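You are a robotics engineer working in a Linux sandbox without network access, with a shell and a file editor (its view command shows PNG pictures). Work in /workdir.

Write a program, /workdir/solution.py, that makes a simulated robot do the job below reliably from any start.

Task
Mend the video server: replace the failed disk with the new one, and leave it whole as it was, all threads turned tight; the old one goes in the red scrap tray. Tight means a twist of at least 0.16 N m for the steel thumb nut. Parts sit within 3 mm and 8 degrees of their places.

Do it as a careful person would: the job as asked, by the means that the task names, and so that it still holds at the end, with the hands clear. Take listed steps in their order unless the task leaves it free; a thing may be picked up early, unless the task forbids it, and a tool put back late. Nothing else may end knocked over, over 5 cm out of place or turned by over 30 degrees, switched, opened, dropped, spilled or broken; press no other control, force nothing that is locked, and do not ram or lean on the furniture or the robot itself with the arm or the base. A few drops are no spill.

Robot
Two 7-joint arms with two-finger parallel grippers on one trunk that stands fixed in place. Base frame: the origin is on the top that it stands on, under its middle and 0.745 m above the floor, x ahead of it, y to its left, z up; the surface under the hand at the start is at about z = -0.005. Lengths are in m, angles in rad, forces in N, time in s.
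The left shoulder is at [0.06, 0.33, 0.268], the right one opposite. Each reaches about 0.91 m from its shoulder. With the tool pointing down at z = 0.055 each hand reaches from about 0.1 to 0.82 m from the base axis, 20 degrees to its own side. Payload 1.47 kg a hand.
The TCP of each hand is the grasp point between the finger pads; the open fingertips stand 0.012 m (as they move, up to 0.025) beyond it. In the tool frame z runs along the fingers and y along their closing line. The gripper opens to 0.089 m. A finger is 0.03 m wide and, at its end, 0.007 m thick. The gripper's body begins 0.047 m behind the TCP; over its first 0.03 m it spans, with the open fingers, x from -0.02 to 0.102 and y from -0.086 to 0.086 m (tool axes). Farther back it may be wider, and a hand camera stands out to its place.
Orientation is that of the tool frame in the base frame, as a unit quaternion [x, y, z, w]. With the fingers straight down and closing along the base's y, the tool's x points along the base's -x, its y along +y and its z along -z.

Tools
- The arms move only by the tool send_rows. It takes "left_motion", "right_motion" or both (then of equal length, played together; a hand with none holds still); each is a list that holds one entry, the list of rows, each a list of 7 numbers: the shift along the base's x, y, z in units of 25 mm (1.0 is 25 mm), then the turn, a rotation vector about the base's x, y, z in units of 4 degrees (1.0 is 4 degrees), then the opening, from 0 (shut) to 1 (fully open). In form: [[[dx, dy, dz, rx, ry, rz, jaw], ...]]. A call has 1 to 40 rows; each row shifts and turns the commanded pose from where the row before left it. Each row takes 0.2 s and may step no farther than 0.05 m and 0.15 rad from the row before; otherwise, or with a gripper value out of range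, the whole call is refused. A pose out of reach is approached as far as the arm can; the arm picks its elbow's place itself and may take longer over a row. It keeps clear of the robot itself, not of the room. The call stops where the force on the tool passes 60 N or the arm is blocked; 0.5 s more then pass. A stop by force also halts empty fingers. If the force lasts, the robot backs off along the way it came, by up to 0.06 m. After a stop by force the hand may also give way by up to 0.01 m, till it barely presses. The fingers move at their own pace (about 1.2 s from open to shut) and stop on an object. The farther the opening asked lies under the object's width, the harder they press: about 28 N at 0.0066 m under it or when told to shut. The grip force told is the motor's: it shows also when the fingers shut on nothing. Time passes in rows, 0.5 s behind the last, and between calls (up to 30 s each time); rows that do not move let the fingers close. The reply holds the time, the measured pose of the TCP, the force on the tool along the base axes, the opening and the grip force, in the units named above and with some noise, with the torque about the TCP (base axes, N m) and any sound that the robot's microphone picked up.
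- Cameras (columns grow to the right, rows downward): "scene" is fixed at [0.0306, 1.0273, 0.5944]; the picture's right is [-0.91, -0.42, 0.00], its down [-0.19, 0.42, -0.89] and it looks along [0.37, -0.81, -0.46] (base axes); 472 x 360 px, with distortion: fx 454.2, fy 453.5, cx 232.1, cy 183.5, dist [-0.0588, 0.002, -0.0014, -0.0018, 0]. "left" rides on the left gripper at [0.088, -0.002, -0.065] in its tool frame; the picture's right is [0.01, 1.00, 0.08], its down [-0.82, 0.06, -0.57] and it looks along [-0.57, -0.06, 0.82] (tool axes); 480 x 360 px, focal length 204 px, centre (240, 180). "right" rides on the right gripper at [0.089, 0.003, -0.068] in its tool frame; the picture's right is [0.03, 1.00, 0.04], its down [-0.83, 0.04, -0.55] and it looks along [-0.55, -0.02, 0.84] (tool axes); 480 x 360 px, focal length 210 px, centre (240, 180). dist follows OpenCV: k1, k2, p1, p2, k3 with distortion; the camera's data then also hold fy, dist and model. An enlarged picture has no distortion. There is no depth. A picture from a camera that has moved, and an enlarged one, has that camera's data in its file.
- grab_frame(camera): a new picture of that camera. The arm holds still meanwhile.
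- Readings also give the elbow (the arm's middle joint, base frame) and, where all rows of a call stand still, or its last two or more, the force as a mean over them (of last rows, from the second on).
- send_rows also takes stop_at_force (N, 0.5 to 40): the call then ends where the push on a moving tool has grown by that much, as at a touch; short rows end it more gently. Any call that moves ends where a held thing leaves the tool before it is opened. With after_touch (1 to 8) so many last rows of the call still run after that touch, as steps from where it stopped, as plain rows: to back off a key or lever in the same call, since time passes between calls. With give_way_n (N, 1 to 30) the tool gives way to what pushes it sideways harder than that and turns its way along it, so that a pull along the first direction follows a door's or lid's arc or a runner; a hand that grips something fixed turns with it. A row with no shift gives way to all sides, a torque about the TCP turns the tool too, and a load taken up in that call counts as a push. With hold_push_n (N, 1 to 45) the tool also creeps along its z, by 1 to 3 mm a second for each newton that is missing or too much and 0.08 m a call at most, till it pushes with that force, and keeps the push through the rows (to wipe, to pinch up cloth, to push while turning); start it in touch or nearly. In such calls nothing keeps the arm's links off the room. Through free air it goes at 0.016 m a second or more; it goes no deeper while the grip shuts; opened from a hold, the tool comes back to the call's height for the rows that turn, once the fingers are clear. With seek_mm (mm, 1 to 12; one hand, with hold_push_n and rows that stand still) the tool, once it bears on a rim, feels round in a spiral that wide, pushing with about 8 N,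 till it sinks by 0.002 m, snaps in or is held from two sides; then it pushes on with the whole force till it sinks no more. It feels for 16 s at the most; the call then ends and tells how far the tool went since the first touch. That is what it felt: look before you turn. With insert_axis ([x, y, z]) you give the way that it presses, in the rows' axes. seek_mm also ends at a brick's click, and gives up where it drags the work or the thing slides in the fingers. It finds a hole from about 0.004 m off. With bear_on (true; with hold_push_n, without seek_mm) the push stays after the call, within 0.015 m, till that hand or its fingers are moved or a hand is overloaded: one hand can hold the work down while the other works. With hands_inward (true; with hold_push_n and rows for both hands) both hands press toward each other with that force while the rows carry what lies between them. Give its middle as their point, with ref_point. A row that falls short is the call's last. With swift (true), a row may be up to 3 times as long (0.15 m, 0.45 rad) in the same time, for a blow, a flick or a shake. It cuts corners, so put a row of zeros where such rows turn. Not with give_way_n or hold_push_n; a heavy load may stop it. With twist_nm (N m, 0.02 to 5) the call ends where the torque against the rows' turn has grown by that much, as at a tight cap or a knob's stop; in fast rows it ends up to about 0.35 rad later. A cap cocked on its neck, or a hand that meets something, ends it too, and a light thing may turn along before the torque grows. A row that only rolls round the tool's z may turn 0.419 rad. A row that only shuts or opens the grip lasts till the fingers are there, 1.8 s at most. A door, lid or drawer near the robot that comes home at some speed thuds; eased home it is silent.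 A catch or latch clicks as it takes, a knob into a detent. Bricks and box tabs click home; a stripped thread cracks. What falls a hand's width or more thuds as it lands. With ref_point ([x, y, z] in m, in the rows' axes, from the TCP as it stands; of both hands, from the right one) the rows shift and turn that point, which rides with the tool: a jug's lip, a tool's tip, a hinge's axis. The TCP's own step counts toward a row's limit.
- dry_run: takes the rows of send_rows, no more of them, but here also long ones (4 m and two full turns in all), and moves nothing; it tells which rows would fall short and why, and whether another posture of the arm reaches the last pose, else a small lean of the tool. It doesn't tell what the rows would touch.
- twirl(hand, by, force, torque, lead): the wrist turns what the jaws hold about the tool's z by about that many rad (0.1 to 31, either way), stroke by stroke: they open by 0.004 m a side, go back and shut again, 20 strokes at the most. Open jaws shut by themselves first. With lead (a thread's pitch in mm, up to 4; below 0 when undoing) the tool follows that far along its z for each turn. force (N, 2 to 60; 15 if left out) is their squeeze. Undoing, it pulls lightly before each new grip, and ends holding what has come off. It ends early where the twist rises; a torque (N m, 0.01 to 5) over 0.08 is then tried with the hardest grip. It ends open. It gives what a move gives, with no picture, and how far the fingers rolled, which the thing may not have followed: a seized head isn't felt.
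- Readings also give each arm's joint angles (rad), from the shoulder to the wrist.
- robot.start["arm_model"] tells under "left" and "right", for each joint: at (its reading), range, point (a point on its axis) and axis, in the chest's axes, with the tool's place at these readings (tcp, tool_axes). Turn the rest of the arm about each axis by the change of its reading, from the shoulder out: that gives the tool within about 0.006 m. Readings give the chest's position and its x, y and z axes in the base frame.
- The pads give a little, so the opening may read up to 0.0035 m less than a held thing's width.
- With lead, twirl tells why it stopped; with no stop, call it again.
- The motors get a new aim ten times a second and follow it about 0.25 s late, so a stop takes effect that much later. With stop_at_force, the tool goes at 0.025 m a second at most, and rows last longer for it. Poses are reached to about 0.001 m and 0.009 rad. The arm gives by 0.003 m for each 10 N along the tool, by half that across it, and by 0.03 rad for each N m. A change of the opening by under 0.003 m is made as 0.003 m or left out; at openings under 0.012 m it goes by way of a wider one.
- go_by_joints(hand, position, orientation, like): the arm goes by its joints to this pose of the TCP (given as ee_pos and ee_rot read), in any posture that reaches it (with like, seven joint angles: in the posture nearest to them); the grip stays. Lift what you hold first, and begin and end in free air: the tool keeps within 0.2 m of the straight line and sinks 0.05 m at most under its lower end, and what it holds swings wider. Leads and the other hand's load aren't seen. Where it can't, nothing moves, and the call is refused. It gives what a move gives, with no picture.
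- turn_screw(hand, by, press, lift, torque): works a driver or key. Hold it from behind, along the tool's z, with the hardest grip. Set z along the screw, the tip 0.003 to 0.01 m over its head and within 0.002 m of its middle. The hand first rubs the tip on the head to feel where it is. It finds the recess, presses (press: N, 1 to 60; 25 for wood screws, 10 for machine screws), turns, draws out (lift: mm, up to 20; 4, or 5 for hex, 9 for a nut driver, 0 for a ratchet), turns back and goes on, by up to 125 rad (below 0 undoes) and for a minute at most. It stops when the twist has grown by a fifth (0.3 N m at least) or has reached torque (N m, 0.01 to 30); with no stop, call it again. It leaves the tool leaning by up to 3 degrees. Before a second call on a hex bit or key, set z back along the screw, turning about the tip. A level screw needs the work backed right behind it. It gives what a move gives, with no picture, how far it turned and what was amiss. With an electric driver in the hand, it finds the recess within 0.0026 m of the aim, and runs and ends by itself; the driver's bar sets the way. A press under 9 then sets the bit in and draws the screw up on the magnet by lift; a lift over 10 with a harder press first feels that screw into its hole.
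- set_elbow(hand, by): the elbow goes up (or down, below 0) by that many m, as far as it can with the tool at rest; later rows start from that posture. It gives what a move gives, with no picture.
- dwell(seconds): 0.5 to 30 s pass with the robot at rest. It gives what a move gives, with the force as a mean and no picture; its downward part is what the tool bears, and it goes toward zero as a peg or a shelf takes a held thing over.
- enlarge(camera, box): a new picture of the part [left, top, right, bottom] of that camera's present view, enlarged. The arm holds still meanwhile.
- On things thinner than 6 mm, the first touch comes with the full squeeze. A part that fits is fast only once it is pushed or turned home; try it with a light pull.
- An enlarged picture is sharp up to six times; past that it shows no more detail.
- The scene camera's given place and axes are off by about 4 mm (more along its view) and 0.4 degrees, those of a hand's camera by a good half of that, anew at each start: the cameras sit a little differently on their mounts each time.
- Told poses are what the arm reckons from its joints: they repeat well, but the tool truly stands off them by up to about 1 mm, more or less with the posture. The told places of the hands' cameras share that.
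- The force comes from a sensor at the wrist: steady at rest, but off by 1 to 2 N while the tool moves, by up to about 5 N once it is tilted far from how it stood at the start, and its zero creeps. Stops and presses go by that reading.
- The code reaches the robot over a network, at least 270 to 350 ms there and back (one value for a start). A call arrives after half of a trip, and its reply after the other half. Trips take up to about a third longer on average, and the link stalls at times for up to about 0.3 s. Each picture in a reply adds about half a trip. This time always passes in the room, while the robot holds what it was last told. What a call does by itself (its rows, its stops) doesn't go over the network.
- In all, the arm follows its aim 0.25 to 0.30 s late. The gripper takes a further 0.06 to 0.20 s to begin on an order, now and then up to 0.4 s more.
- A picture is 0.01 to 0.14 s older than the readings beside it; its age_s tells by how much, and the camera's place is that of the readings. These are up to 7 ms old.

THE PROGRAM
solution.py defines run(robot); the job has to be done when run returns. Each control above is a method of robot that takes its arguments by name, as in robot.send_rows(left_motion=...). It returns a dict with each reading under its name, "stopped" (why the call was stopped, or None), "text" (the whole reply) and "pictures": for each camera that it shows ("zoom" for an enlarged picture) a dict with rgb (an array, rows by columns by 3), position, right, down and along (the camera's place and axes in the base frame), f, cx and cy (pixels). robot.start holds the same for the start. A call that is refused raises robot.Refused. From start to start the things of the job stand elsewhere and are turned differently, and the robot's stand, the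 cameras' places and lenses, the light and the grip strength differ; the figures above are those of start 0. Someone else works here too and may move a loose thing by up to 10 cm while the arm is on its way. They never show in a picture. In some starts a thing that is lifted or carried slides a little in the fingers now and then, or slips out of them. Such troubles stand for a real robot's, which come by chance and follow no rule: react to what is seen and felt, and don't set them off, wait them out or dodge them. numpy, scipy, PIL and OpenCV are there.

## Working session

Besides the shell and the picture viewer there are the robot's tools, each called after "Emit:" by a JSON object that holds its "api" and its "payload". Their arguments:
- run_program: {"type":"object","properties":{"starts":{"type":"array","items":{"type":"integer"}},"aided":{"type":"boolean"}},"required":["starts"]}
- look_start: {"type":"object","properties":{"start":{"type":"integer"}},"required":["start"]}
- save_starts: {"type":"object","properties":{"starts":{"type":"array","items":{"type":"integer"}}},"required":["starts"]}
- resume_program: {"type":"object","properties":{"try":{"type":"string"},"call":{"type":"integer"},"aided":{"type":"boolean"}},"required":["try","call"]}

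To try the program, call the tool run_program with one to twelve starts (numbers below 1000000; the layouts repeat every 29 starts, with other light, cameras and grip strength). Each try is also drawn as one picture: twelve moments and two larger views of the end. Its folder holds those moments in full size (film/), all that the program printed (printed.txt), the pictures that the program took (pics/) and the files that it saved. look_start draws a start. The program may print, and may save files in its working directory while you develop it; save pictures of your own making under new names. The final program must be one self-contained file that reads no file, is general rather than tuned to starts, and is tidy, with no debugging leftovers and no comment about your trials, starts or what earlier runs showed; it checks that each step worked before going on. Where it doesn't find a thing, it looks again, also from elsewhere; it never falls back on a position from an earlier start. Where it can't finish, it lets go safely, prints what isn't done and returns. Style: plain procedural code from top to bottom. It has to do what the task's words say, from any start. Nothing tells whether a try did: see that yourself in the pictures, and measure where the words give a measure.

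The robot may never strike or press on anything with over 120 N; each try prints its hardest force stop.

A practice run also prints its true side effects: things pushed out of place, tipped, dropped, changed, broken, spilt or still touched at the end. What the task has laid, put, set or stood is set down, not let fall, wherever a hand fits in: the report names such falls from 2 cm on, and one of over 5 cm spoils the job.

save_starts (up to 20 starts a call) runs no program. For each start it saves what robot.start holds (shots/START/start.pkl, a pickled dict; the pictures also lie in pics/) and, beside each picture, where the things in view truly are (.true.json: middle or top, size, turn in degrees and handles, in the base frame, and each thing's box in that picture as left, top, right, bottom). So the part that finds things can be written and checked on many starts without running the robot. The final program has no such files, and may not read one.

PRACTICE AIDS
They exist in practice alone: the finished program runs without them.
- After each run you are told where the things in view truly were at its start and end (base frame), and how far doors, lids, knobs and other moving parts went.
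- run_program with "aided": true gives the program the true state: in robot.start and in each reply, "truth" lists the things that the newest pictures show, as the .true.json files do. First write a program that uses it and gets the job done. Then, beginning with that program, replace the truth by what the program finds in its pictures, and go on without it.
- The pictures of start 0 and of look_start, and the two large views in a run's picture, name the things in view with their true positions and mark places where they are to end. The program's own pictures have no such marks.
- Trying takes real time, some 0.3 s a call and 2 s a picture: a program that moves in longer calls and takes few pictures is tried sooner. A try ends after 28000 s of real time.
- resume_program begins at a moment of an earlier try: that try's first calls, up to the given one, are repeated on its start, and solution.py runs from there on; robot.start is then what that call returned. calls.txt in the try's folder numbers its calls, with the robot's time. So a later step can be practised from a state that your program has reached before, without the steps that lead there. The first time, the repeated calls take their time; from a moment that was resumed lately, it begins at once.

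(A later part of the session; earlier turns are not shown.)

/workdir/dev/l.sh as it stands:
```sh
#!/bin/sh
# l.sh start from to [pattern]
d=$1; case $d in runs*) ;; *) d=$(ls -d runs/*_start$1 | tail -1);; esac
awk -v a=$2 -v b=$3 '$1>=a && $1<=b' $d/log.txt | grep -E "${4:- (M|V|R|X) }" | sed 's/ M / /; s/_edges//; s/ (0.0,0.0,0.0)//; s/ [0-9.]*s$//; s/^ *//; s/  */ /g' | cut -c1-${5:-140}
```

Emit:
{"api": "run_program", "payload": {"starts": [2018,2006,1006,1009,208,32,35,37]}}

```text
start 2018: the program ran to its end; ended at 1121 s after 414 calls; force stops 0; side effects: none; picture: runs/048_start2018/film.png
truly, at the start (base frame, m): server lid middle [0.295, 0.066, 0.199], turned -89.0 degrees; new disk middle [0.299, -0.124, 0.087], turned 91.0 degrees; steel thumb nut middle [0.293, 0.16, 0.198], turned -89.0 degrees; steel thumb nut middle [0.297, -0.028, 0.198], turned -89.0 degrees; red scrap tray top [0.302, -0.269, 0.006], turned 91.0 degrees; video server middle [0.295, 0.066, 0.102], turned -89.0 degrees; red scrap tray middle [0.302, -0.269, 0.021], turned 91.0 degrees; grey kitting board middle [0.295, 0.066, 0.017], turned -89.0 degrees; server leaflet middle [0.578, 0.383, 0.125], turned -91.0 degrees
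truly, at the end (base frame, m): server lid middle [0.296, 0.065, 0.199], turned -90.0 degrees; steel thumb nut middle [0.296, 0.159, 0.198], turned 124.0 degrees; steel thumb nut middle [0.297, -0.029, 0.198], turned -24.0 degrees; failed disk middle [0.302, -0.266, 0.091], turned -90.0 degrees; red scrap tray top [0.302, -0.269, 0.006], turned 91.0 degrees; red scrap tray middle [0.302, -0.269, 0.021], turned 91.0 degrees; server leaflet middle [0.578, 0.383, 0.125], turned -91.0 degrees; teal t-shirt middle [0.492, -0.535, 0.037], its own corners (two of the hem, then the upper outer ends) [[0.494, -0.664, -0.002], [0.469, -0.524, -0.002], [0.621, -0.632, -0.003], [0.433, -0.613, -0.003]], the middle of its top edge [0.521, -0.402, 0.001], 13% lying open; grey tote middle [0.513, -0.535, 0.038], turned 1.0 degrees
taking off the left nut: the left nut slipped out of the fingers
taking off the left nut: the left nut does not come off
taking off the left nut: the left nut does not come off
taking off the left nut: the left nut slipped out of the fingers
scrapping the failed disk: the failed disk slipped out of the fingers
The server is mended.

start 2006: the program ran to its end; ended at 625 s after 244 calls; force stops 0; side effects: nvr failed was dropped, not set down; picture: runs/048_start2006/film.png
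truly, at the start (base frame, m): server lid middle [0.39, 0.124, 0.197], turned -94.0 degrees; new disk middle [0.388, -0.044, 0.085], turned 94.0 degrees; steel thumb nut middle [0.396, 0.218, 0.196], turned -94.0 degrees; steel thumb nut middle [0.384, 0.03, 0.196], turned -94.0 degrees; red scrap tray top [0.398, -0.162, 0.004], turned 91.0 degrees; video server middle [0.39, 0.124, 0.1], turned -94.0 degrees; grey kitting board middle [0.375, 0.146, 0.015], turned -86.0 degrees; red scrap tray middle [0.398, -0.162, 0.017], turned 91.0 degrees
truly, at the end (base frame, m): server lid middle [0.39, 0.459, 0.012], turned -90.0 degrees; server disk middle [0.393, 0.178, 0.097], turned -94.0 degrees; server disk middle [0.391, 0.142, 0.097], turned -94.0 degrees; new disk middle [0.388, -0.045, 0.085], turned 94.0 degrees; server disk middle [0.386, 0.07, 0.097], turned -94.0 degrees; steel thumb nut middle [0.421, 0.318, 0.008], turned -21.0 degrees; steel thumb nut middle [0.361, 0.319, 0.008], turned 3.0 degrees; failed disk middle [0.31, -0.183, 0.047], turned -60.0 degrees; red scrap tray top [0.398, -0.214, 0.004], turned 100.0 degrees; red scrap tray middle [0.398, -0.214, 0.017], turned 100.0 degrees; server leaflet middle [0.643, 0.506, 0.123], turned -89.0 degrees; teal t-shirt middle [0.599, -0.446, 0.035], its own corners (two of the hem, then the upper outer ends) [[0.607, -0.575, -0.004], [0.576, -0.436, -0.004], [0.732, -0.537, -0.004], [0.544, -0.526, -0.005]], the middle of its top edge [0.622, -0.312, -0.001], 13% lying open; video server middle [0.39, 0.124, 0.1], turned -94.0 degrees; grey tote middle [0.62, -0.444, 0.038], turned 4.0 degrees
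scrapping the failed disk: the failed disk slipped out of the fingers
scrapping the failed disk: the disk was not found
scrapping the failed disk: the disk was not found
scrapping the failed disk: the disk was not found
scrapping the failed disk: the disk was not found
scrapping the failed disk: the disk was not found
scrapping the failed disk: the disk was not found
scrapping the failed disk: the disk was not found
Not done: scrapping the failed disk, fitting the new disk, parking the right hand, putting on the lid, screwing on the right nut, screwing on the left nut

start 1006: the program ran to its end; ended at 884 s after 319 calls; force stops 0; side effects: none; picture: runs/048_start1006/film.png
truly, at the start (base frame, m): server lid middle [0.325, 0.134, 0.206], turned -88.0 degrees; new disk middle [0.316, -0.055, 0.093], turned 92.0 degrees; steel thumb nut middle [0.322, 0.228, 0.205], turned -88.0 degrees; steel thumb nut middle [0.328, 0.04, 0.205], turned -88.0 degrees; red scrap tray top [0.327, -0.212, 0.013], turned 95.0 degrees; video server middle [0.325, 0.134, 0.108], turned -88.0 degrees; red scrap tray middle [0.327, -0.212, 0.027], turned 95.0 degrees; grey kitting board middle [0.308, 0.135, 0.024], turned -88.0 degrees
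truly, at the end (base frame, m): server lid middle [0.325, 0.134, 0.206], turned -88.0 degrees; steel thumb nut middle [0.322, 0.228, 0.205], turned -19.0 degrees; steel thumb nut middle [0.329, 0.04, 0.205], turned -21.0 degrees; failed disk middle [0.327, -0.212, 0.097], turned -86.0 degrees; red scrap tray top [0.327, -0.212, 0.013], turned 95.0 degrees; red scrap tray middle [0.327, -0.212, 0.027], turned 95.0 degrees; server leaflet middle [0.58, 0.515, 0.131], turned -85.0 degrees; teal t-shirt middle [0.517, -0.463, 0.044], its own corners (two of the hem, then the upper outer ends) [[0.521, -0.591, 0.004], [0.493, -0.452, 0.004], [0.647, -0.557, 0.004], [0.459, -0.541, 0.004]], the middle of its top edge [0.543, -0.329, 0.007], 13% lying open; grey tote middle [0.537, -0.461, 0.045], turned 2.0 degrees; video server middle [0.325, 0.134, 0.108], turned -88.0 degrees
The server is mended.

start 1009: the program ran to its end; ended at 980 s after 358 calls; force stops 0; side effects: none; picture: runs/048_start1009/film.png
truly, at the start (base frame, m): server lid middle [0.345, 0.051, 0.2], turned -94.0 degrees; new disk middle [0.333, -0.138, 0.087], turned 86.0 degrees; steel thumb nut middle [0.352, 0.145, 0.199], turned -94.0 degrees; steel thumb nut middle [0.339, -0.043, 0.199], turned -94.0 degrees; red scrap tray top [0.337, -0.286, 0.007], turned 76.0 degrees; video server middle [0.345, 0.051, 0.102], turned -94.0 degrees; green kitting board middle [0.53, 0.039, 0.732], turned -94.0 degrees; red scrap tray middle [0.337, -0.286, 0.021], turned 76.0 degrees; terminal block middle [0.446, 0.282, 0.745], turned -94.0 degrees; terminal block middle [0.448, 0.319, 0.745], turned -94.0 degrees; grey kitting board middle [0.345, 0.051, 0.018],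 turned -94.0 degrees; terminal block middle [0.451, 0.356, 0.745], turned -94.0 degrees
truly, at the end (base frame, m): server lid middle [0.345, 0.052, 0.2], turned -94.0 degrees; steel thumb nut middle [0.352, 0.146, 0.199], turned -28.0 degrees; steel thumb nut middle [0.338, -0.042, 0.199], turned -27.0 degrees; failed disk middle [0.337, -0.285, 0.091], turned -104.0 degrees; red scrap tray top [0.337, -0.286, 0.007], turned 76.0 degrees; red scrap tray middle [0.337, -0.286, 0.021], turned 76.0 degrees; teal t-shirt middle [0.49, -0.565, 0.038], its own corners (two of the hem, then the upper outer ends) [[0.481, -0.694, -0.001], [0.468, -0.552, -0.002], [0.61, -0.673, -0.002], [0.424, -0.637, -0.002]], the middle of its top edge [0.53, -0.435, 0.001], 13% lying open; grey tote middle [0.51, -0.566, 0.041], turned -4.0 degrees; server leaflet middle [0.655, 0.347, 0.125], turned -96.0 degrees
scrapping the failed disk: the failed disk did not come to stand where it should
putting on the lid: the lid slipped out of the fingers
The server is mended.

start 208: the program ran to its end; ended at 1248 s after 495 calls; force stops 0; side effects: none; picture: runs/048_start208/film.png
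truly, at the start (base frame, m): server lid middle [0.39, 0.124, 0.197], turned -94.0 degrees; new disk middle [0.388, -0.044, 0.085], turned 94.0 degrees; steel thumb nut middle [0.396, 0.217, 0.196], turned -94.0 degrees; steel thumb nut middle [0.384, 0.03, 0.196], turned -94.0 degrees; red scrap tray top [0.398, -0.162, 0.004], turned 91.0 degrees; video server middle [0.39, 0.124, 0.1], turned -94.0 degrees; grey kitting board middle [0.375, 0.146, 0.015], turned -86.0 degrees; green kitting board middle [0.56, 0.158, 0.73], turned -86.0 degrees
truly, at the end (base frame, m): server lid middle [0.391, 0.123, 0.197], turned -94.0 degrees; steel thumb nut middle [0.396, 0.217, 0.196], turned 69.0 degrees; steel thumb nut middle [0.384, 0.03, 0.196], turned -20.0 degrees; failed disk middle [0.398, -0.161, 0.088], turned -90.0 degrees; red scrap tray top [0.398, -0.162, 0.004], turned 91.0 degrees; red scrap tray middle [0.398, -0.162, 0.017], turned 91.0 degrees; server leaflet middle [0.643, 0.506, 0.123], turned -89.0 degrees; teal t-shirt middle [0.599, -0.446, 0.035], its own corners (two of the hem, then the upper outer ends) [[0.607, -0.575, -0.004], [0.576, -0.436, -0.004], [0.732, -0.537, -0.004], [0.544, -0.526, -0.005]], the middle of its top edge [0.622, -0.312, -0.001], 13% lying open; terminal block middle [0.434, 0.535, 0.743], turned -86.0 degrees; video server middle [0.39, 0.123, 0.1], turned -94.0 degrees; grey tote middle [0.62, -0.444, 0.038], turned 4.0 degrees
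taking off the lid: the lid slipped out of the fingers
taking off the lid: the lid slipped out of the fingers
screwing on the left nut: the left nut slid in the fingers
screwing on the left nut: the left nut slid in the fingers
screwing on the left nut: the left nut slid in the fingers
screwing on the left nut: the left nut slid in the fingers
screwing on the left nut: the left nut slid in the fingers
The server is mended.

start 32: the program ran to its end; ended at 975 s after 319 calls; force stops 0; side effects: none; picture: runs/048_start32/film.png
truly, at the start (base frame, m): server lid middle [0.335, 0.076, 0.204], turned -83.0 degrees; new disk middle [0.346, -0.143, 0.092], turned 93.0 degrees; steel thumb nut middle [0.323, 0.169, 0.203], turned -83.0 degrees; steel thumb nut middle [0.347, -0.017, 0.203], turned -83.0 degrees; red scrap tray top [0.361, -0.269, 0.012], turned 95.0 degrees; video server middle [0.335, 0.076, 0.107], turned -83.0 degrees; grey kitting board middle [0.337, 0.047, 0.022], turned -87.0 degrees; server leaflet middle [0.614, 0.39, 0.13], turned -87.0 degrees
truly, at the end (base frame, m): server lid middle [0.335, 0.077, 0.204], turned -82.0 degrees; steel thumb nut middle [0.323, 0.17, 0.203], turned -13.0 degrees; steel thumb nut middle [0.347, -0.017, 0.203], turned -14.0 degrees; failed disk middle [0.361, -0.268, 0.096], turned -85.0 degrees; red scrap tray top [0.361, -0.269, 0.012], turned 95.0 degrees; red scrap tray middle [0.361, -0.269, 0.026], turned 95.0 degrees; server leaflet middle [0.614, 0.39, 0.13], turned -87.0 degrees; teal t-shirt middle [0.55, -0.549, 0.042], its own corners (two of the hem, then the upper outer ends) [[0.555, -0.678, 0.003], [0.526, -0.539, 0.003], [0.681, -0.642, 0.003],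 [0.492, -0.628, 0.003]], the middle of its top edge [0.575, -0.415, 0.006], 13% lying open
The server is mended.

start 35: the program ran to its end; ended at 926 s after 313 calls; force stops 0; side effects: none; picture: runs/048_start35/film.png
truly, at the start (base frame, m): server lid middle [0.361, 0.06, 0.202], turned -96.0 degrees; new disk middle [0.347, -0.102, 0.09], turned 87.0 degrees; steel thumb nut middle [0.37, 0.153, 0.201], turned -96.0 degrees; steel thumb nut middle [0.352, -0.034, 0.201], turned -96.0 degrees; red scrap tray top [0.346, -0.245, 0.009], turned 92.0 degrees; video server middle [0.361, 0.06, 0.105], turned -96.0 degrees; grey kitting board middle [0.356, 0.088, 0.02], turned -93.0 degrees; terminal block middle [0.45, 0.283, 0.748], turned -93.0 degrees; green kitting board middle [0.541, 0.079, 0.735], turned -93.0 degrees; steel power box middle [0.541, 0.079, 0.773], turned -93.0 degrees; terminal block middle [0.452, 0.32, 0.748], turned -93.0 degrees; red fuse middle [0.531, 0.28, 0.746], turned -93.0 degrees; terminal block middle [0.454, 0.357, 0.748], turned -93.0 degrees; red fuse middle [0.532, 0.316, 0.746], turned -93.0 degrees
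truly, at the end (base frame, m): server lid middle [0.362, 0.06, 0.202], turned -96.0 degrees; steel thumb nut middle [0.371, 0.153, 0.201], turned -25.0 degrees; steel thumb nut middle [0.352, -0.034, 0.201], turned -23.0 degrees; failed disk middle [0.346, -0.245, 0.093], turned -89.0 degrees; red scrap tray top [0.346, -0.245, 0.009], turned 92.0 degrees; red scrap tray middle [0.346, -0.245, 0.022], turned 92.0 degrees; teal t-shirt middle [0.511, -0.526, 0.04], its own corners (two of the hem, then the upper outer ends) [[0.504, -0.655, 0.001], [0.489, -0.513, 0.001], [0.632, -0.631, 0.001], [0.446, -0.599, 0.0]], the middle of its top edge [0.549, -0.395, 0.004], 13% lying open; grey tote middle [0.531, -0.526, 0.043], turned -3.0 degrees; server leaflet middle [0.671, 0.384, 0.128], turned -92.0 degrees; terminal block middle [0.458, 0.431, 0.748], turned -93.0 degrees; terminal block middle [0.456, 0.394, 0.748], turned -93.0 degrees
The server is mended.

start 37: the program ran to its end; ended at 903 s after 313 calls; force stops 0; side effects: none; picture: runs/048_start37/film.png
truly, at the start (base frame, m): server lid middle [0.385, 0.125, 0.206], turned -96.0 degrees; new disk middle [0.368, -0.081, 0.094], turned 85.0 degrees; steel thumb nut middle [0.395, 0.218, 0.205], turned -96.0 degrees; steel thumb nut middle [0.375, 0.031, 0.205], turned -96.0 degrees; red scrap tray top [0.369, -0.209, 0.013], turned 86.0 degrees; video server middle [0.385, 0.125, 0.109], turned -96.0 degrees; red scrap tray middle [0.369, -0.209, 0.026], turned 86.0 degrees; grey kitting board middle [0.383, 0.108, 0.024], turned -95.0 degrees
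truly, at the end (base frame, m): server lid middle [0.384, 0.126, 0.206], turned -96.0 degrees; steel thumb nut middle [0.395, 0.218, 0.205], turned -20.0 degrees; steel thumb nut middle [0.375, 0.031, 0.205], turned -31.0 degrees; failed disk middle [0.369, -0.209, 0.097], turned -94.0 degrees; red scrap tray top [0.369, -0.209, 0.013], turned 86.0 degrees; red scrap tray middle [0.369, -0.209, 0.026], turned 86.0 degrees; teal t-shirt middle [0.519, -0.51, 0.044], its own corners (two of the hem, then the upper outer ends) [[0.508, -0.638, 0.004], [0.497, -0.497, 0.004], [0.637, -0.619, 0.004], [0.452, -0.581, 0.004]], the middle of its top edge [0.561, -0.381, 0.007], 13% lying open; grey tote middle [0.54, -0.511, 0.042], turned -5.0 degrees; video server middle [0.385, 0.125, 0.108], turned -96.0 degrees
The server is mended.
```

```bash
cd /workdir; echo 2006; sh dev/l.sh runs/048_start2006 112 150 " (M|X) |tray_in" 170 | head -36; echo 2018; sh dev/l.sh runs/048_start2018 68 135 " (M|X) |nut_on_stud|sight_loose_nut.* s 0\.[5-9]" 130 | grep -v "unscrew_nut<take" | head -70
```

```text
2006
112 329 l set_jaw<let_go (389.6,449.1,28.7) (90.2,-0.3,-0.0) F(0.2,-0.3,0.4) T0.01 w35.6 
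113 331 l move<rise (389.5,448.4,254.9) (90.2,-0.3,-0.0) F(0.6,-0.4,0.2) T0.00 w35.6 
114 337 l move<travel (320.0,479.8,329.3) (270.0,0.0,0.2) F(0.5,-0.2,0.4) T0.01 w35.6 
115 342 r move<travel (391.7,153.6,287.5) (266.1,-0.4,-0.1) F(0.9,-0.3,-0.2) T0.00 w88.8 
118 346 r move<travel (371.7,-196.3,364.9) (328.3,-0.1,0.0) F(0.5,-0.1,-0.1) T0.00 w88.4 
119 346 R tray_in (398.5,-160.6,4.0) tilt 0 to 0
120 348 r move<travel (399.3,-160.7,365.0) (331.2,-0.1,-0.1) F(0.8,-0.5,-0.2) T-0.01 w88.8 
121 348 R tray_in (398.0,-161.1,4.0) tilt 0 to 0
122 351 r move<travel (392.8,153.1,288.6) (266.8,0.0,0.2) F(0.7,0.0,-0.3) T0.00 w88.4 
125 356 r move<travel (389.9,105.5,254.4) (176.4,0.0,0.0) F(0.7,0.0,-0.4) T0.00 w0.0 
126 359 r lower<travel (389.5,105.0,225.8) (176.4,0.0,0.0) F(0.8,0.1,-0.1) T0.00 w0.0 
127 363 r lower<land (389.8,104.9,205.7) (176.4,0.0,0.0) F(0.3,-0.3,0.2) T0.00 w0.0 STOP 14
128 364 r land<feel_level (389.9,104.9,205.7) (176.4,0.0,0.0) F(0.3,-0.2,1.9) T0.00 w0.0 
129 365 r move<rise (389.5,104.9,225.9) (176.4,0.0,0.0) F(0.4,-0.1,-0.3) T0.00 w0.0 
130 366 r move<travel (389.6,105.0,225.9) (176.4,0.0,0.0) F(0.7,-0.2,-0.4) T0.00 w22.0 
131 369 r lower<travel (389.7,105.4,186.4) (176.4,0.0,0.0) F(0.6,0.1,-0.4) T0.00 w22.0 
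132 371 r set_jaw<grasp (389.6,105.4,186.5) (176.4,0.0,0.0) F(0.6,0.2,-0.4) T-0.01 w12.0 
133 372 r strain<scrap_failed_disk (389.6,105.4,186.5) (176.4,0.0,0.0) F(2.7,2.3,-6.1) T0.02 w12.0 
134 373 r strain<scrap_failed_disk (389.6,105.4,186.5) (176.4,0.0,0.0) F(1.9,2.3,-12.2) T-0.01 w12.0 
135 374 r strain<scrap_failed_disk (391.0,106.5,197.0) (176.6,-0.0,-0.2) F(0.6,-0.5,4.7) T0.01 w12.0 heard: pop
136 378 r move<rise (390.4,106.2,390.3) (176.6,-0.1,0.0) F(0.6,0.0,-7.2) T0.00 w12.0 
137 380 r move<travel (394.3,-16.3,390.2) (178.1,-0.0,-0.1) F(0.6,0.1,-0.4) T0.00 w0.0 stopped in row 6 (right hand): the held thing left the tool; the commanded pose is 
137 380 X TROUBLE the failed disk slipped out of the fingers
138 385 r move<travel (371.8,-196.2,364.8) (328.2,-0.2,0.2) F(0.7,-0.1,-0.2) T0.00 w88.8 
139 385 R tray_in (399.4,-212.0,4.0) (8.7,0.0,0.0) tilt 0 to 0
140 389 r move<travel (392.6,152.3,287.9) (266.8,-0.0,-0.2) F(1.0,-0.6,0.1) T-0.01 w88.8 
143 393 r move<travel (394.3,-16.7,364.3) (348.2,-0.1,-0.2) F(1.2,0.3,-0.6) T0.00 w88.8 
145 400 r move<travel (393.8,-16.1,365.4) (180.1,0.1,0.1) F(0.7,-0.2,-0.3) T0.01 w88.8 
147 406 r move<travel (394.2,104.6,364.6) (357.6,0.0,0.0) F(0.7,0.1,-0.3) T0.01 w88.8 
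149 409 r move<travel (393.1,-136.5,364.3) (335.0,-0.1,0.0) F(0.7,-0.2,-0.1) T0.01 w88.8 
2018
68 175 l move<rise (292.3,160.0,255.4) (268.9,-0.2,0.0) F(-0.3,-0.2,0.1) T0.00 w0.0 stopped in row 2 (left hand): the held thing l
68 175 X TROUBLE the left nut slipped out of the fingers
69 180 l move<travel (295.3,36.3,287.7) (91.6,-0.4,-0.1) F(-0.3,-0.1,0.2) T0.00 w88.8 
71 184 l move<travel (348.4,179.5,254.8) (18.9,-0.2,-0.2) F(0.1,-0.2,0.3) T0.01 w50.0 
73 185 l move<travel (291.3,159.8,254.9) (19.1,-0.5,-0.1) F(0.1,0.1,0.7) T0.00 w50.0 
74 185 R nut_on_stud (292.9,159.8,210.0)
75 187 l move<travel (292.6,159.5,254.7) (19.1,-0.3,-0.2) F(0.1,0.0,0.6) T0.00 w35.9 
76 190 l lower<travel (292.7,159.2,224.3) (19.1,-0.3,-0.2) F(-0.3,0.1,0.5) T0.00 w35.9 
77 192 l set_jaw<grasp (292.6,159.7,224.2) (19.1,-0.3,-0.1) F(-1.0,2.1,0.8) T0.00 w23.7 
78 195 l stroke<unscrew_nut (292.4,159.2,224.6) (268.5,-0.1,0.1) F(-0.5,0.1,1.0) T-0.32 w23.7 
79 196 l lifts_free<unscrew_nut (292.4,159.2,224.6) (268.5,-0.1,0.2) F(-0.5,-0.1,0.7) T-0.06 w23.7 STOP 3 
81 205 l stroke<unscrew_nut (292.4,159.4,224.6) (268.4,-0.2,0.1) F(-0.8,0.5,1.1) T-0.26 w23.7 
82 206 l lifts_free<unscrew_nut (292.4,159.4,224.6) (268.4,-0.2,0.2) F(-0.4,-0.4,0.4) T-0.05 w23.7 STOP 3 
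84 214 l stroke<unscrew_nut (292.4,159.2,224.5) (268.4,-0.2,0.0) F(-0.1,0.1,0.2) T-0.29 w23.7 
85 216 l lifts_free<unscrew_nut (292.4,159.2,224.5) (268.4,-0.2,0.1) F(-0.6,-0.2,0.1) T-0.05 w23.7 STOP 3 
87 224 l stroke<unscrew_nut (292.4,159.4,224.4) (268.5,-0.1,0.1) F(-0.5,-0.5,0.5) T-0.30 w23.7 
88 225 l lifts_free<unscrew_nut (292.4,159.4,224.4) (268.5,-0.1,0.1) F(-0.5,-0.3,0.4) T-0.05 w23.7 STOP 3 
90 234 l stroke<unscrew_nut (292.4,158.9,224.6) (268.5,-0.1,0.1) F(0.2,-0.4,0.2) T-0.31 w23.7 
91 235 l lifts_free<unscrew_nut (292.4,158.9,224.6) (268.5,-0.1,-0.1) F(-0.2,-0.2,0.1) T-0.05 w23.7 STOP 3 
92 236 X TROUBLE the left nut does not come off
93 237 l lower<back_off (292.4,159.0,224.6) (268.5,-0.1,-0.1) F(-0.6,0.4,2.9) T-0.26 w23.7 
94 238 l set_jaw<let_go (292.4,159.2,223.4) (269.1,-0.1,-0.1) F(0.0,-0.2,0.3) T-0.01 w35.5 
95 240 l move<rise (293.0,159.8,255.8) (269.1,-0.2,0.0) F(-0.4,-0.2,0.3) T-0.01 w35.5 
96 245 l move<travel (295.6,35.6,287.8) (91.8,-0.4,-0.1) F(-0.4,-0.2,0.3) T0.01 w88.8 
98 249 l move<travel (348.4,179.5,255.1) (18.6,-0.0,0.1) F(-0.2,-0.4,0.6) T-0.01 w50.0 
100 250 l move<travel (291.1,160.4,254.9) (18.9,-0.4,0.1) F(-0.2,-0.3,0.5) T0.00 w50.0 
101 250 R nut_on_stud (292.6,159.6,210.6)
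102 252 l move<travel (292.2,159.6,254.6) (18.9,-0.4,0.1) F(-0.4,-0.2,0.4) T-0.01 w35.9 
103 255 l lower<travel (292.9,159.4,224.4) (18.9,-0.2,0.1) F(-0.2,-0.3,0.2) T0.01 w35.9 
104 257 l set_jaw<grasp (292.8,159.7,224.4) (18.9,-0.2,0.1) F(-0.7,1.6,0.6) T0.01 w23.7 
105 260 l stroke<unscrew_nut (292.7,159.1,225.2) (268.4,-0.4,-0.1) F(-0.1,-1.0,0.5) T-0.27 w23.7 
106 261 l lifts_free<unscrew_nut (292.7,159.1,225.2) (268.4,-0.4,-0.1) F(-0.5,-0.4,0.5) T-0.06 w23.7 STOP 3 
108 270 l stroke<unscrew_nut (292.6,159.0,225.2) (268.4,0.0,0.0) F(0.0,-0.6,0.5) T-0.30 w23.7 
109 271 l lifts_free<unscrew_nut (292.7,159.0,225.2) (268.3,-0.1,0.1) F(-0.3,-0.4,0.4) T-0.06 w23.7 STOP 3 
111 280 l stroke<unscrew_nut (292.6,158.9,225.2) (268.5,-0.2,0.0) F(0.0,-0.3,0.4) T-0.23 w23.7 
112 281 l lifts_free<unscrew_nut (292.6,158.9,225.2) (268.5,-0.2,0.1) F(0.1,-0.4,0.3) T-0.05 w23.7 STOP 2 
114 289 l stroke<unscrew_nut (292.7,159.6,225.3) (268.5,-0.3,0.0) F(-0.2,0.4,0.5) T-0.28 w23.7 
115 290 l lifts_free<unscrew_nut (292.7,159.5,225.3) (268.5,-0.3,0.0) F(-0.2,-0.1,0.4) T-0.06 w23.7 STOP 3 
117 299 l stroke<unscrew_nut (292.6,159.4,225.2) (268.3,-0.1,0.1) F(-0.1,-0.2,0.7) T-0.29 w23.7 
118 300 l lifts_free<unscrew_nut (292.6,159.4,225.2) (268.4,0.0,0.2) F(-0.3,-0.1,0.4) T-0.27 w23.7 STOP 3 
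119 301 X TROUBLE the left nut does not come off
120 302 l lower<back_off (292.6,159.4,225.2) (268.4,0.0,0.2) F(-0.8,0.1,3.0) T-0.25 w23.7 
121 304 l set_jaw<let_go (292.4,159.4,224.2) (268.9,0.0,0.0) F(-0.4,-0.6,0.1) T0.01 w35.5 
122 305 l move<rise (292.8,159.7,255.4) (269.0,-0.1,0.1) F(0.1,-1.0,0.7) T-0.01 w35.5 
123 310 l move<travel (295.3,35.2,287.8) (91.6,-0.2,-0.1) F(-0.2,-0.5,0.6) T0.00 w88.4 
125 314 l move<travel (348.1,178.6,254.6) (18.8,-0.1,-0.0) F(-0.4,-0.7,0.7) T0.00 w49.6 
127 316 l move<travel (291.5,160.1,255.0) (18.9,-0.3,-0.1) F(-0.4,-0.5,0.7) T-0.01 w49.6 
128 316 R nut_on_stud (292.7,159.7,209.9)
129 318 l move<travel (292.6,159.5,255.0) (18.9,-0.2,-0.0) F(-0.6,-0.6,0.6) T-0.01 w35.5 
130 320 l lower<travel (292.8,159.2,224.4) (18.9,-0.2,0.1) F(-0.4,-0.6,0.5) T0.00 w35.5 
131 322 l set_jaw<grasp (292.6,159.6,224.3) (18.9,-0.2,0.1) F(-0.6,1.2,0.9) T0.00 w23.7 
132 325 l stroke<unscrew_nut (292.4,159.0,224.6) (268.4,-0.2,0.0) F(-2.2,-1.8,0.8) T-0.29 w23.7 
133 326 l lifts_free<unscrew_nut (292.5,159.1,224.6) (268.5,-0.2,0.0) F(-0.6,-0.5,0.7) T-0.06 w23.7 STOP 3 
135 335 l stroke<unscrew_nut (292.6,159.9,224.3) (268.5,0.1,-0.1) F(-3.1,0.5,2.1) T-0.31 w23.7 
```

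View /workdir/runs/048_start2006/film.png

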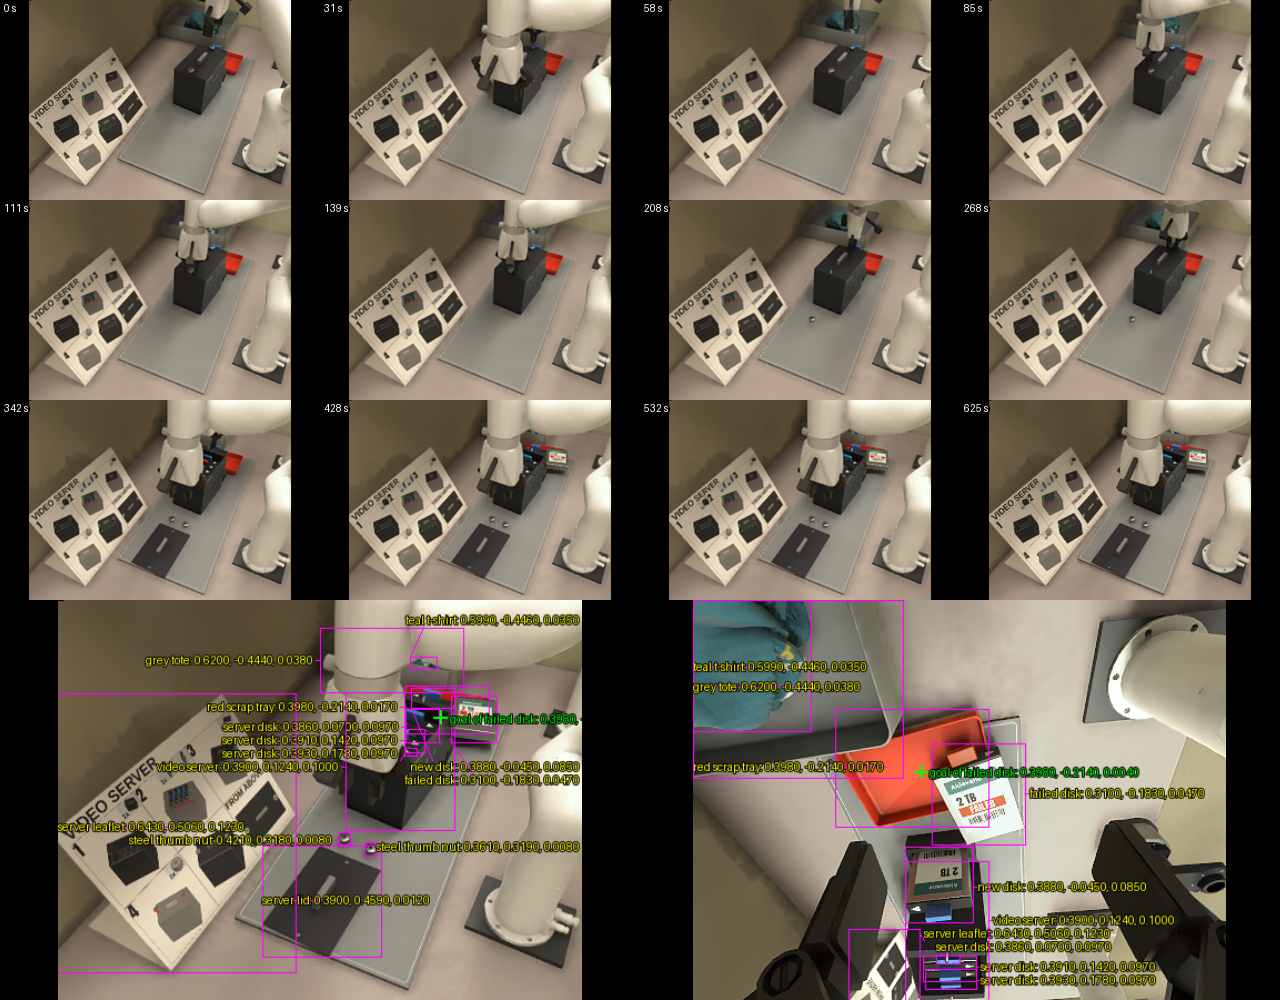

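```bash
cd /workdir; sh dev/l.sh runs/048_start2018 135 185 " (M|X) |nut_on_stud|sight_loose_nut.* s 0\.[5-9]" 150 | grep -v "unscrew_nut<take" | head -42; echo; sh dev/l.sh runs/048_start208 0 600 " X |V bore|held_nut" 120
```

```text
135 335 l stroke<unscrew_nut (292.6,159.9,224.3) (268.5,0.1,-0.1) F(-3.1,0.5,2.1) T-0.31 w23.7 
136 336 l lifts_free<unscrew_nut (292.7,159.8,224.4) (268.7,-0.1,0.1) F(-0.3,-0.5,0.7) T-0.01 w23.7 STOP 3 
138 344 l stroke<unscrew_nut (292.8,159.4,223.7) (269.4,-0.2,-0.1) F(-1.5,-1.7,0.5) T0.00 w23.7 
139 347 l lifts_free<unscrew_nut (292.9,159.8,236.4) (269.1,-0.2,-0.1) F(-0.2,-0.3,0.4) T-0.01 w0.0 stopped in row 8 (left hand): the held thing left 
139 347 X TROUBLE the left nut slipped out of the fingers
140 348 l move<rise (293.1,159.9,255.5) (269.1,-0.3,0.0) F(-0.2,-0.2,0.5) T0.00 w0.0 
141 354 l move<travel (295.2,35.9,288.0) (91.6,-0.4,0.1) F(0.0,-0.5,0.7) T-0.01 w88.8 
143 357 l move<travel (348.1,179.2,255.1) (18.8,-0.3,-0.3) F(-0.2,-0.7,0.4) T0.01 w50.0 
145 359 l move<travel (291.5,159.5,255.4) (19.0,-0.4,-0.2) F(-0.5,-0.8,0.8) T0.00 w50.0 
146 359 R nut_on_stud (292.7,159.7,210.3)
147 361 l move<travel (293.1,159.9,255.3) (19.0,-0.3,-0.2) F(-0.1,-0.4,0.6) T0.01 w35.9 
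148 363 l lower<travel (292.9,159.8,224.2) (19.0,-0.3,-0.2) F(-0.3,-0.3,1.0) T0.00 w35.9 
149 365 l set_jaw<grasp (292.8,160.2,224.2) (19.0,-0.3,-0.1) F(-0.8,1.5,1.1) T0.00 w24.1 
150 368 l stroke<unscrew_nut (292.4,159.9,224.4) (269.2,-0.0,-0.2) F(-3.5,1.1,1.7) T-0.06 w23.7 
151 370 l lifts_free<unscrew_nut (292.4,159.9,224.4) (268.9,-0.0,-0.2) F(0.0,-0.6,0.7) T0.01 w23.7 STOP 3 
153 378 l stroke<unscrew_nut (292.7,159.2,226.1) (269.0,-0.2,-0.1) F(-0.9,-0.5,0.5) T-0.01 w24.1 
154 382 l lifts_free<unscrew_nut (293.4,159.9,236.8) (268.9,-0.2,-0.1) F(-0.3,-0.3,0.3) T0.00 w24.1 
155 383 l move<rise (293.1,160.4,254.7) (268.9,-0.2,-0.1) F(-0.1,-0.5,0.0) T0.00 w24.1 
156 385 l move<travel (364.9,261.0,254.9) (271.8,-0.2,-0.1) F(-0.3,-0.6,0.1) T-0.01 w24.1 
157 396 l lower<land (365.0,260.8,33.9) (271.8,-0.2,-0.1) F(-0.2,-0.3,0.1) T0.00 w24.1 
158 398 l lower<land (365.2,260.7,31.3) (271.8,-0.2,-0.1) F(-0.2,-0.5,0.6) T0.00 w24.1 STOP 3 
159 399 l land<set_down (365.1,260.8,31.0) (271.8,-0.3,-0.2) F(-0.7,-0.3,1.8) T0.00 w24.1 
160 400 l set_jaw<let_go (365.0,260.6,30.1) (271.8,-0.2,-0.1) F(-0.3,-0.5,0.8) T0.00 w35.9 
161 403 l move<rise (364.7,261.2,255.9) (271.8,-0.2,-0.1) F(-0.4,-0.4,0.7) T0.00 w35.9 
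162 408 l move<travel (294.8,35.2,288.1) (91.5,-0.3,-0.2) F(-0.3,-0.6,0.8) T0.01 w88.4 
164 412 l move<travel (357.6,-30.4,255.4) (-1.5,-0.3,0.0) F(0.1,-0.5,1.0) T0.00 w49.6 
166 414 l move<travel (297.6,-27.6,254.2) (-1.3,-0.3,0.0) F(-0.1,-0.6,0.8) T0.00 w49.6 
167 414 R nut_on_stud (297.2,-28.5,203.7)
168 416 l move<travel (297.1,-28.6,254.6) (-1.3,-0.3,0.0) F(-0.1,-0.3,0.7) T0.00 w35.5 
169 419 l lower<travel (296.8,-28.8,218.3) (-1.3,-0.3,0.0) F(-0.1,-0.4,0.8) T0.01 w35.5 
170 420 l set_jaw<grasp (297.0,-28.2,218.1) (-1.3,-0.3,0.1) F(0.1,2.1,0.9) T0.10 w24.1 
171 423 l stroke<unscrew_nut (296.9,-28.5,219.1) (248.7,-0.3,-0.4) F(-3.7,3.3,5.5) T-0.01 w24.1 
172 431 l stroke<unscrew_nut (296.9,-28.0,218.6) (248.5,-0.5,0.1) F(0.7,-0.1,0.6) T-0.01 w23.3 
173 438 l stroke<unscrew_nut (296.8,-28.2,218.5) (248.9,-0.5,0.1) F(-0.3,0.5,1.1) T-0.02 w23.7 
174 445 l stroke<unscrew_nut (296.7,-28.5,218.9) (248.8,-0.6,0.0) F(0.4,-3.4,1.0) T-0.01 w24.1 
175 452 l stroke<unscrew_nut (296.9,-28.0,218.5) (248.6,-0.5,-0.1) F(0.2,-0.1,1.3) T0.00 w23.3 
176 459 l stroke<unscrew_nut (296.8,-28.2,218.3) (248.8,-0.4,-0.0) F(-0.3,0.8,1.0) T0.02 w23.7 
177 466 l stroke<unscrew_nut (296.7,-28.4,218.8) (248.9,-0.2,0.0) F(0.3,-0.2,1.3) T0.02 w24.1 
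178 474 l stroke<unscrew_nut (296.5,-28.6,218.6) (248.8,-0.3,-0.0) F(-2.1,-1.9,1.9) T-0.01 w23.3 
179 481 l stroke<unscrew_nut (296.6,-28.0,218.4) (248.8,-0.3,-0.1) F(0.0,-0.4,1.5) T0.00 w23.7 
180 483 l lifts_free<unscrew_nut (296.3,-27.8,230.4) (248.5,-0.3,-0.1) F(-0.1,-0.4,0.5) T0.00 w23.7 
181 485 l move<rise (296.3,-28.1,255.0) (248.5,-0.3,-0.1) F(-0.3,-0.4,0.3) T0.00 w23.7 

114 326 X TROUBLE the lid slipped out of the fingers
127 348 X TROUBLE the lid slipped out of the fingers
253 637 V bore (359.1,316.9,24.3) d(0.1,-1.5,-1.8) (0.83,0.83,0.26,0.25)
253 637 R held_nut (-0.7,0.3,-9.7)
257 644 V bore (382.6,26.4,244.1) d(0.2,-1.6,-2.4) (0.91,0.91,0.91,0.91)
257 644 R held_nut (-1.1,0.3,-9.4)
316 864 V bore (361.8,301.0,34.7) d(-0.5,13.0,9.2) (0.27,0.27,0.22,0.14)
316 864 R held_nut None
320 869 V bore (387.4,228.4,254.4) d(-8.0,12.3,8.3) (0.33,0.32,0.26,0.20)
320 869 R held_nut None
324 878 X TROUBLE the left nut slid in the fingers
344 912 V bore (427.8,177.3,209.5) d(0.1,-3.8,-3.7) (0.94,0.94,0.94,0.94)
344 912 R held_nut None
348 915 V bore (396.4,213.7,242.9) d(1.0,-2.2,-2.7) (0.90,0.90,0.90,0.26)
348 915 R held_nut (-1.0,0.2,-9.5)
352 926 X TROUBLE the left nut slid in the fingers
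372 960 V bore (428.7,176.8,210.6) d(0.1,-2.2,-3.2) (0.94,0.94,0.94,0.94)
372 960 R held_nut None
376 964 V bore (395.9,215.3,243.8) d(0.5,-0.3,-2.0) (0.89,0.89,0.28,0.21)
376 964 R held_nut (-2.1,0.3,-9.5)
380 974 X TROUBLE the left nut slid in the fingers
400 1009 V bore (428.9,177.0,210.0) d(-0.1,-2.8,-3.4) (0.94,0.94,0.94,0.94)
400 1009 R held_nut None
404 1012 V bore (396.6,214.8,244.2) d(0.8,-1.3,-2.2) (0.89,0.89,0.89,0.27)
404 1012 R held_nut (-1.5,0.2,-9.5)
408 1022 X TROUBLE the left nut slid in the fingers
428 1056 V bore (429.3,176.9,210.3) d(0.2,-3.0,-3.1) (0.94,0.94,0.94,0.94)
428 1056 R held_nut None
432 1060 V bore (396.2,214.9,243.7) d(0.7,-1.3,-2.6) (0.89,0.89,0.33,0.25)
432 1060 R held_nut (-1.9,0.2,-9.1)
436 1070 X TROUBLE the left nut slid in the fingers
456 1104 V bore (428.3,176.1,211.0) d(-0.3,-3.0,-2.8) (0.94,0.94,0.94,0.94)
456 1104 R held_nut (-0.9,0.3,-10.0)
460 1108 V bore (396.4,214.5,243.5) d(0.7,-1.0,-2.0) (0.90,0.90,0.90,0.23)
460 1108 R held_nut (-1.5,0.2,-9.5)
```

```bash
cd /workdir; for f in runs/0[2-4]*/printed.txt; do d=$(dirname $f); if grep -qE "slipped|not done|Not done" $f; then echo "${d#runs/}: $(grep -E 'slipped' $f | sed 's/ slipped out of the fingers//; s/: .*//' | sort | uniq -c | tr -s ' ' | tr '\n' ';') => $(tail -1 $f | cut -c1-40)"; fi; done; ls -d runs/0[2-4]*/ | wc -l
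```

```text
022_start21:  => Not done: screwing on the right nut, scr
022_start24:  1 taking off the right nut; => Not done: putting on the lid, screwing o
023_start13:  1 0 True 50; recover; => 3 False 157; 
023_start7:  2 recover; => 0 False 293; 
024_start1:  1 scrapping the failed disk; => Not done: scrapping the failed disk, fit
024_start19:  1 scrapping the failed disk; => Not done: scrapping the failed disk, fit
024_start2:  1 scrapping the failed disk; => Not done: scrapping the failed disk, fit
024_start22:  1 fitting the new disk; 1 taking off the left nut; => The server is mended.
024_start24:  1 scrapping the failed disk; => Not done: scrapping the failed disk, fit
024_start26:  1 fitting the new disk; => Not done: fitting the new disk, parking 
024_start27:  2 scrapping the failed disk; 1 taking off the left nut; => Not done: scrapping the failed disk, fit
024_start28:  1 fitting the new disk; => The server is mended.
024_start3:  1 fitting the new disk; => The server is mended.
024_start40:  1 fitting the new disk; => Not done: fitting the new disk, parking 
025_start29:  1 taking off the lid; => Not done: putting on the lid, screwing o
025_start30:  1 taking off the lid; 1 taking off the right nut; => The server is mended.
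025_start31:  1 scrapping the failed disk; => The server is mended.
025_start32:  1 taking off the left nut; 1 taking off the lid; => The server is mended.
025_start33:  2 screwing on the right nut; => The server is mended.
025_start34:  1 scrapping the failed disk; 1 taking off the lid; => Not done: scrapping the failed disk, fit
025_start35:  3 taking off the right nut; => Not done: taking off the right nut, taki
025_start36:  1 screwing on the right nut; 1 taking off the lid; => The server is mended.
025_start37:  1 screwing on the right nut; => The server is mended.
025_start38:  1 scrapping the failed disk; => Not done: scrapping the failed disk, fit
025_start39:  1 taking off the lid; => The server is mended.
025_start41:  1 taking off the lid; => Not done: taking off the lid, parking th
026_start10:  1 taking off the lid; => Not done: taking off the lid, parking th
026_start14:  1 taking off the lid; => The server is mended.
026_start33:  1 scrapping the failed disk; => The server is mended.
027_start105:  1 taking off the lid; => The server is mended.
028_start202:  1 taking off the lid; => The server is mended.
028_start208:  1 putting on the lid; 2 screwing on the left nut; 1 screwing on the right nut; => The server is mended.
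028_start212:  1 taking off the lid; => The server is mended.
029_start1006:  1 screwing on the right nut; => The server is mended.
029_start1007:  1 taking off the lid; => The server is mended.
029_start1009:  2 screwing on the left nut; => The server is mended.
036_start2002:  1 putting on the lid; 1 scrapping the failed disk; => Not done: screwing on the left nut
036_start2003:  => Not done: screwing on the right nut, scr
036_start2005:  => Not done: screwing on the right nut, scr
036_start2006:  1 screwing on the left nut; => Not done: screwing on the left nut
036_start2026:  1 taking off the lid; => The server is mended.
036_start2029:  1 putting on the lid; => The server is mended.
047_start2018:  3 taking off the left nut; => Not done: taking off the left nut, takin
048_start1009:  1 putting on the lid; => The server is mended.
048_start2006:  1 scrapping the failed disk; => Not done: scrapping the failed disk, fit
048_start2018:  1 scrapping the failed disk; 2 taking off the left nut; => The server is mended.
048_start208:  2 taking off the lid; => The server is mended.
137
```

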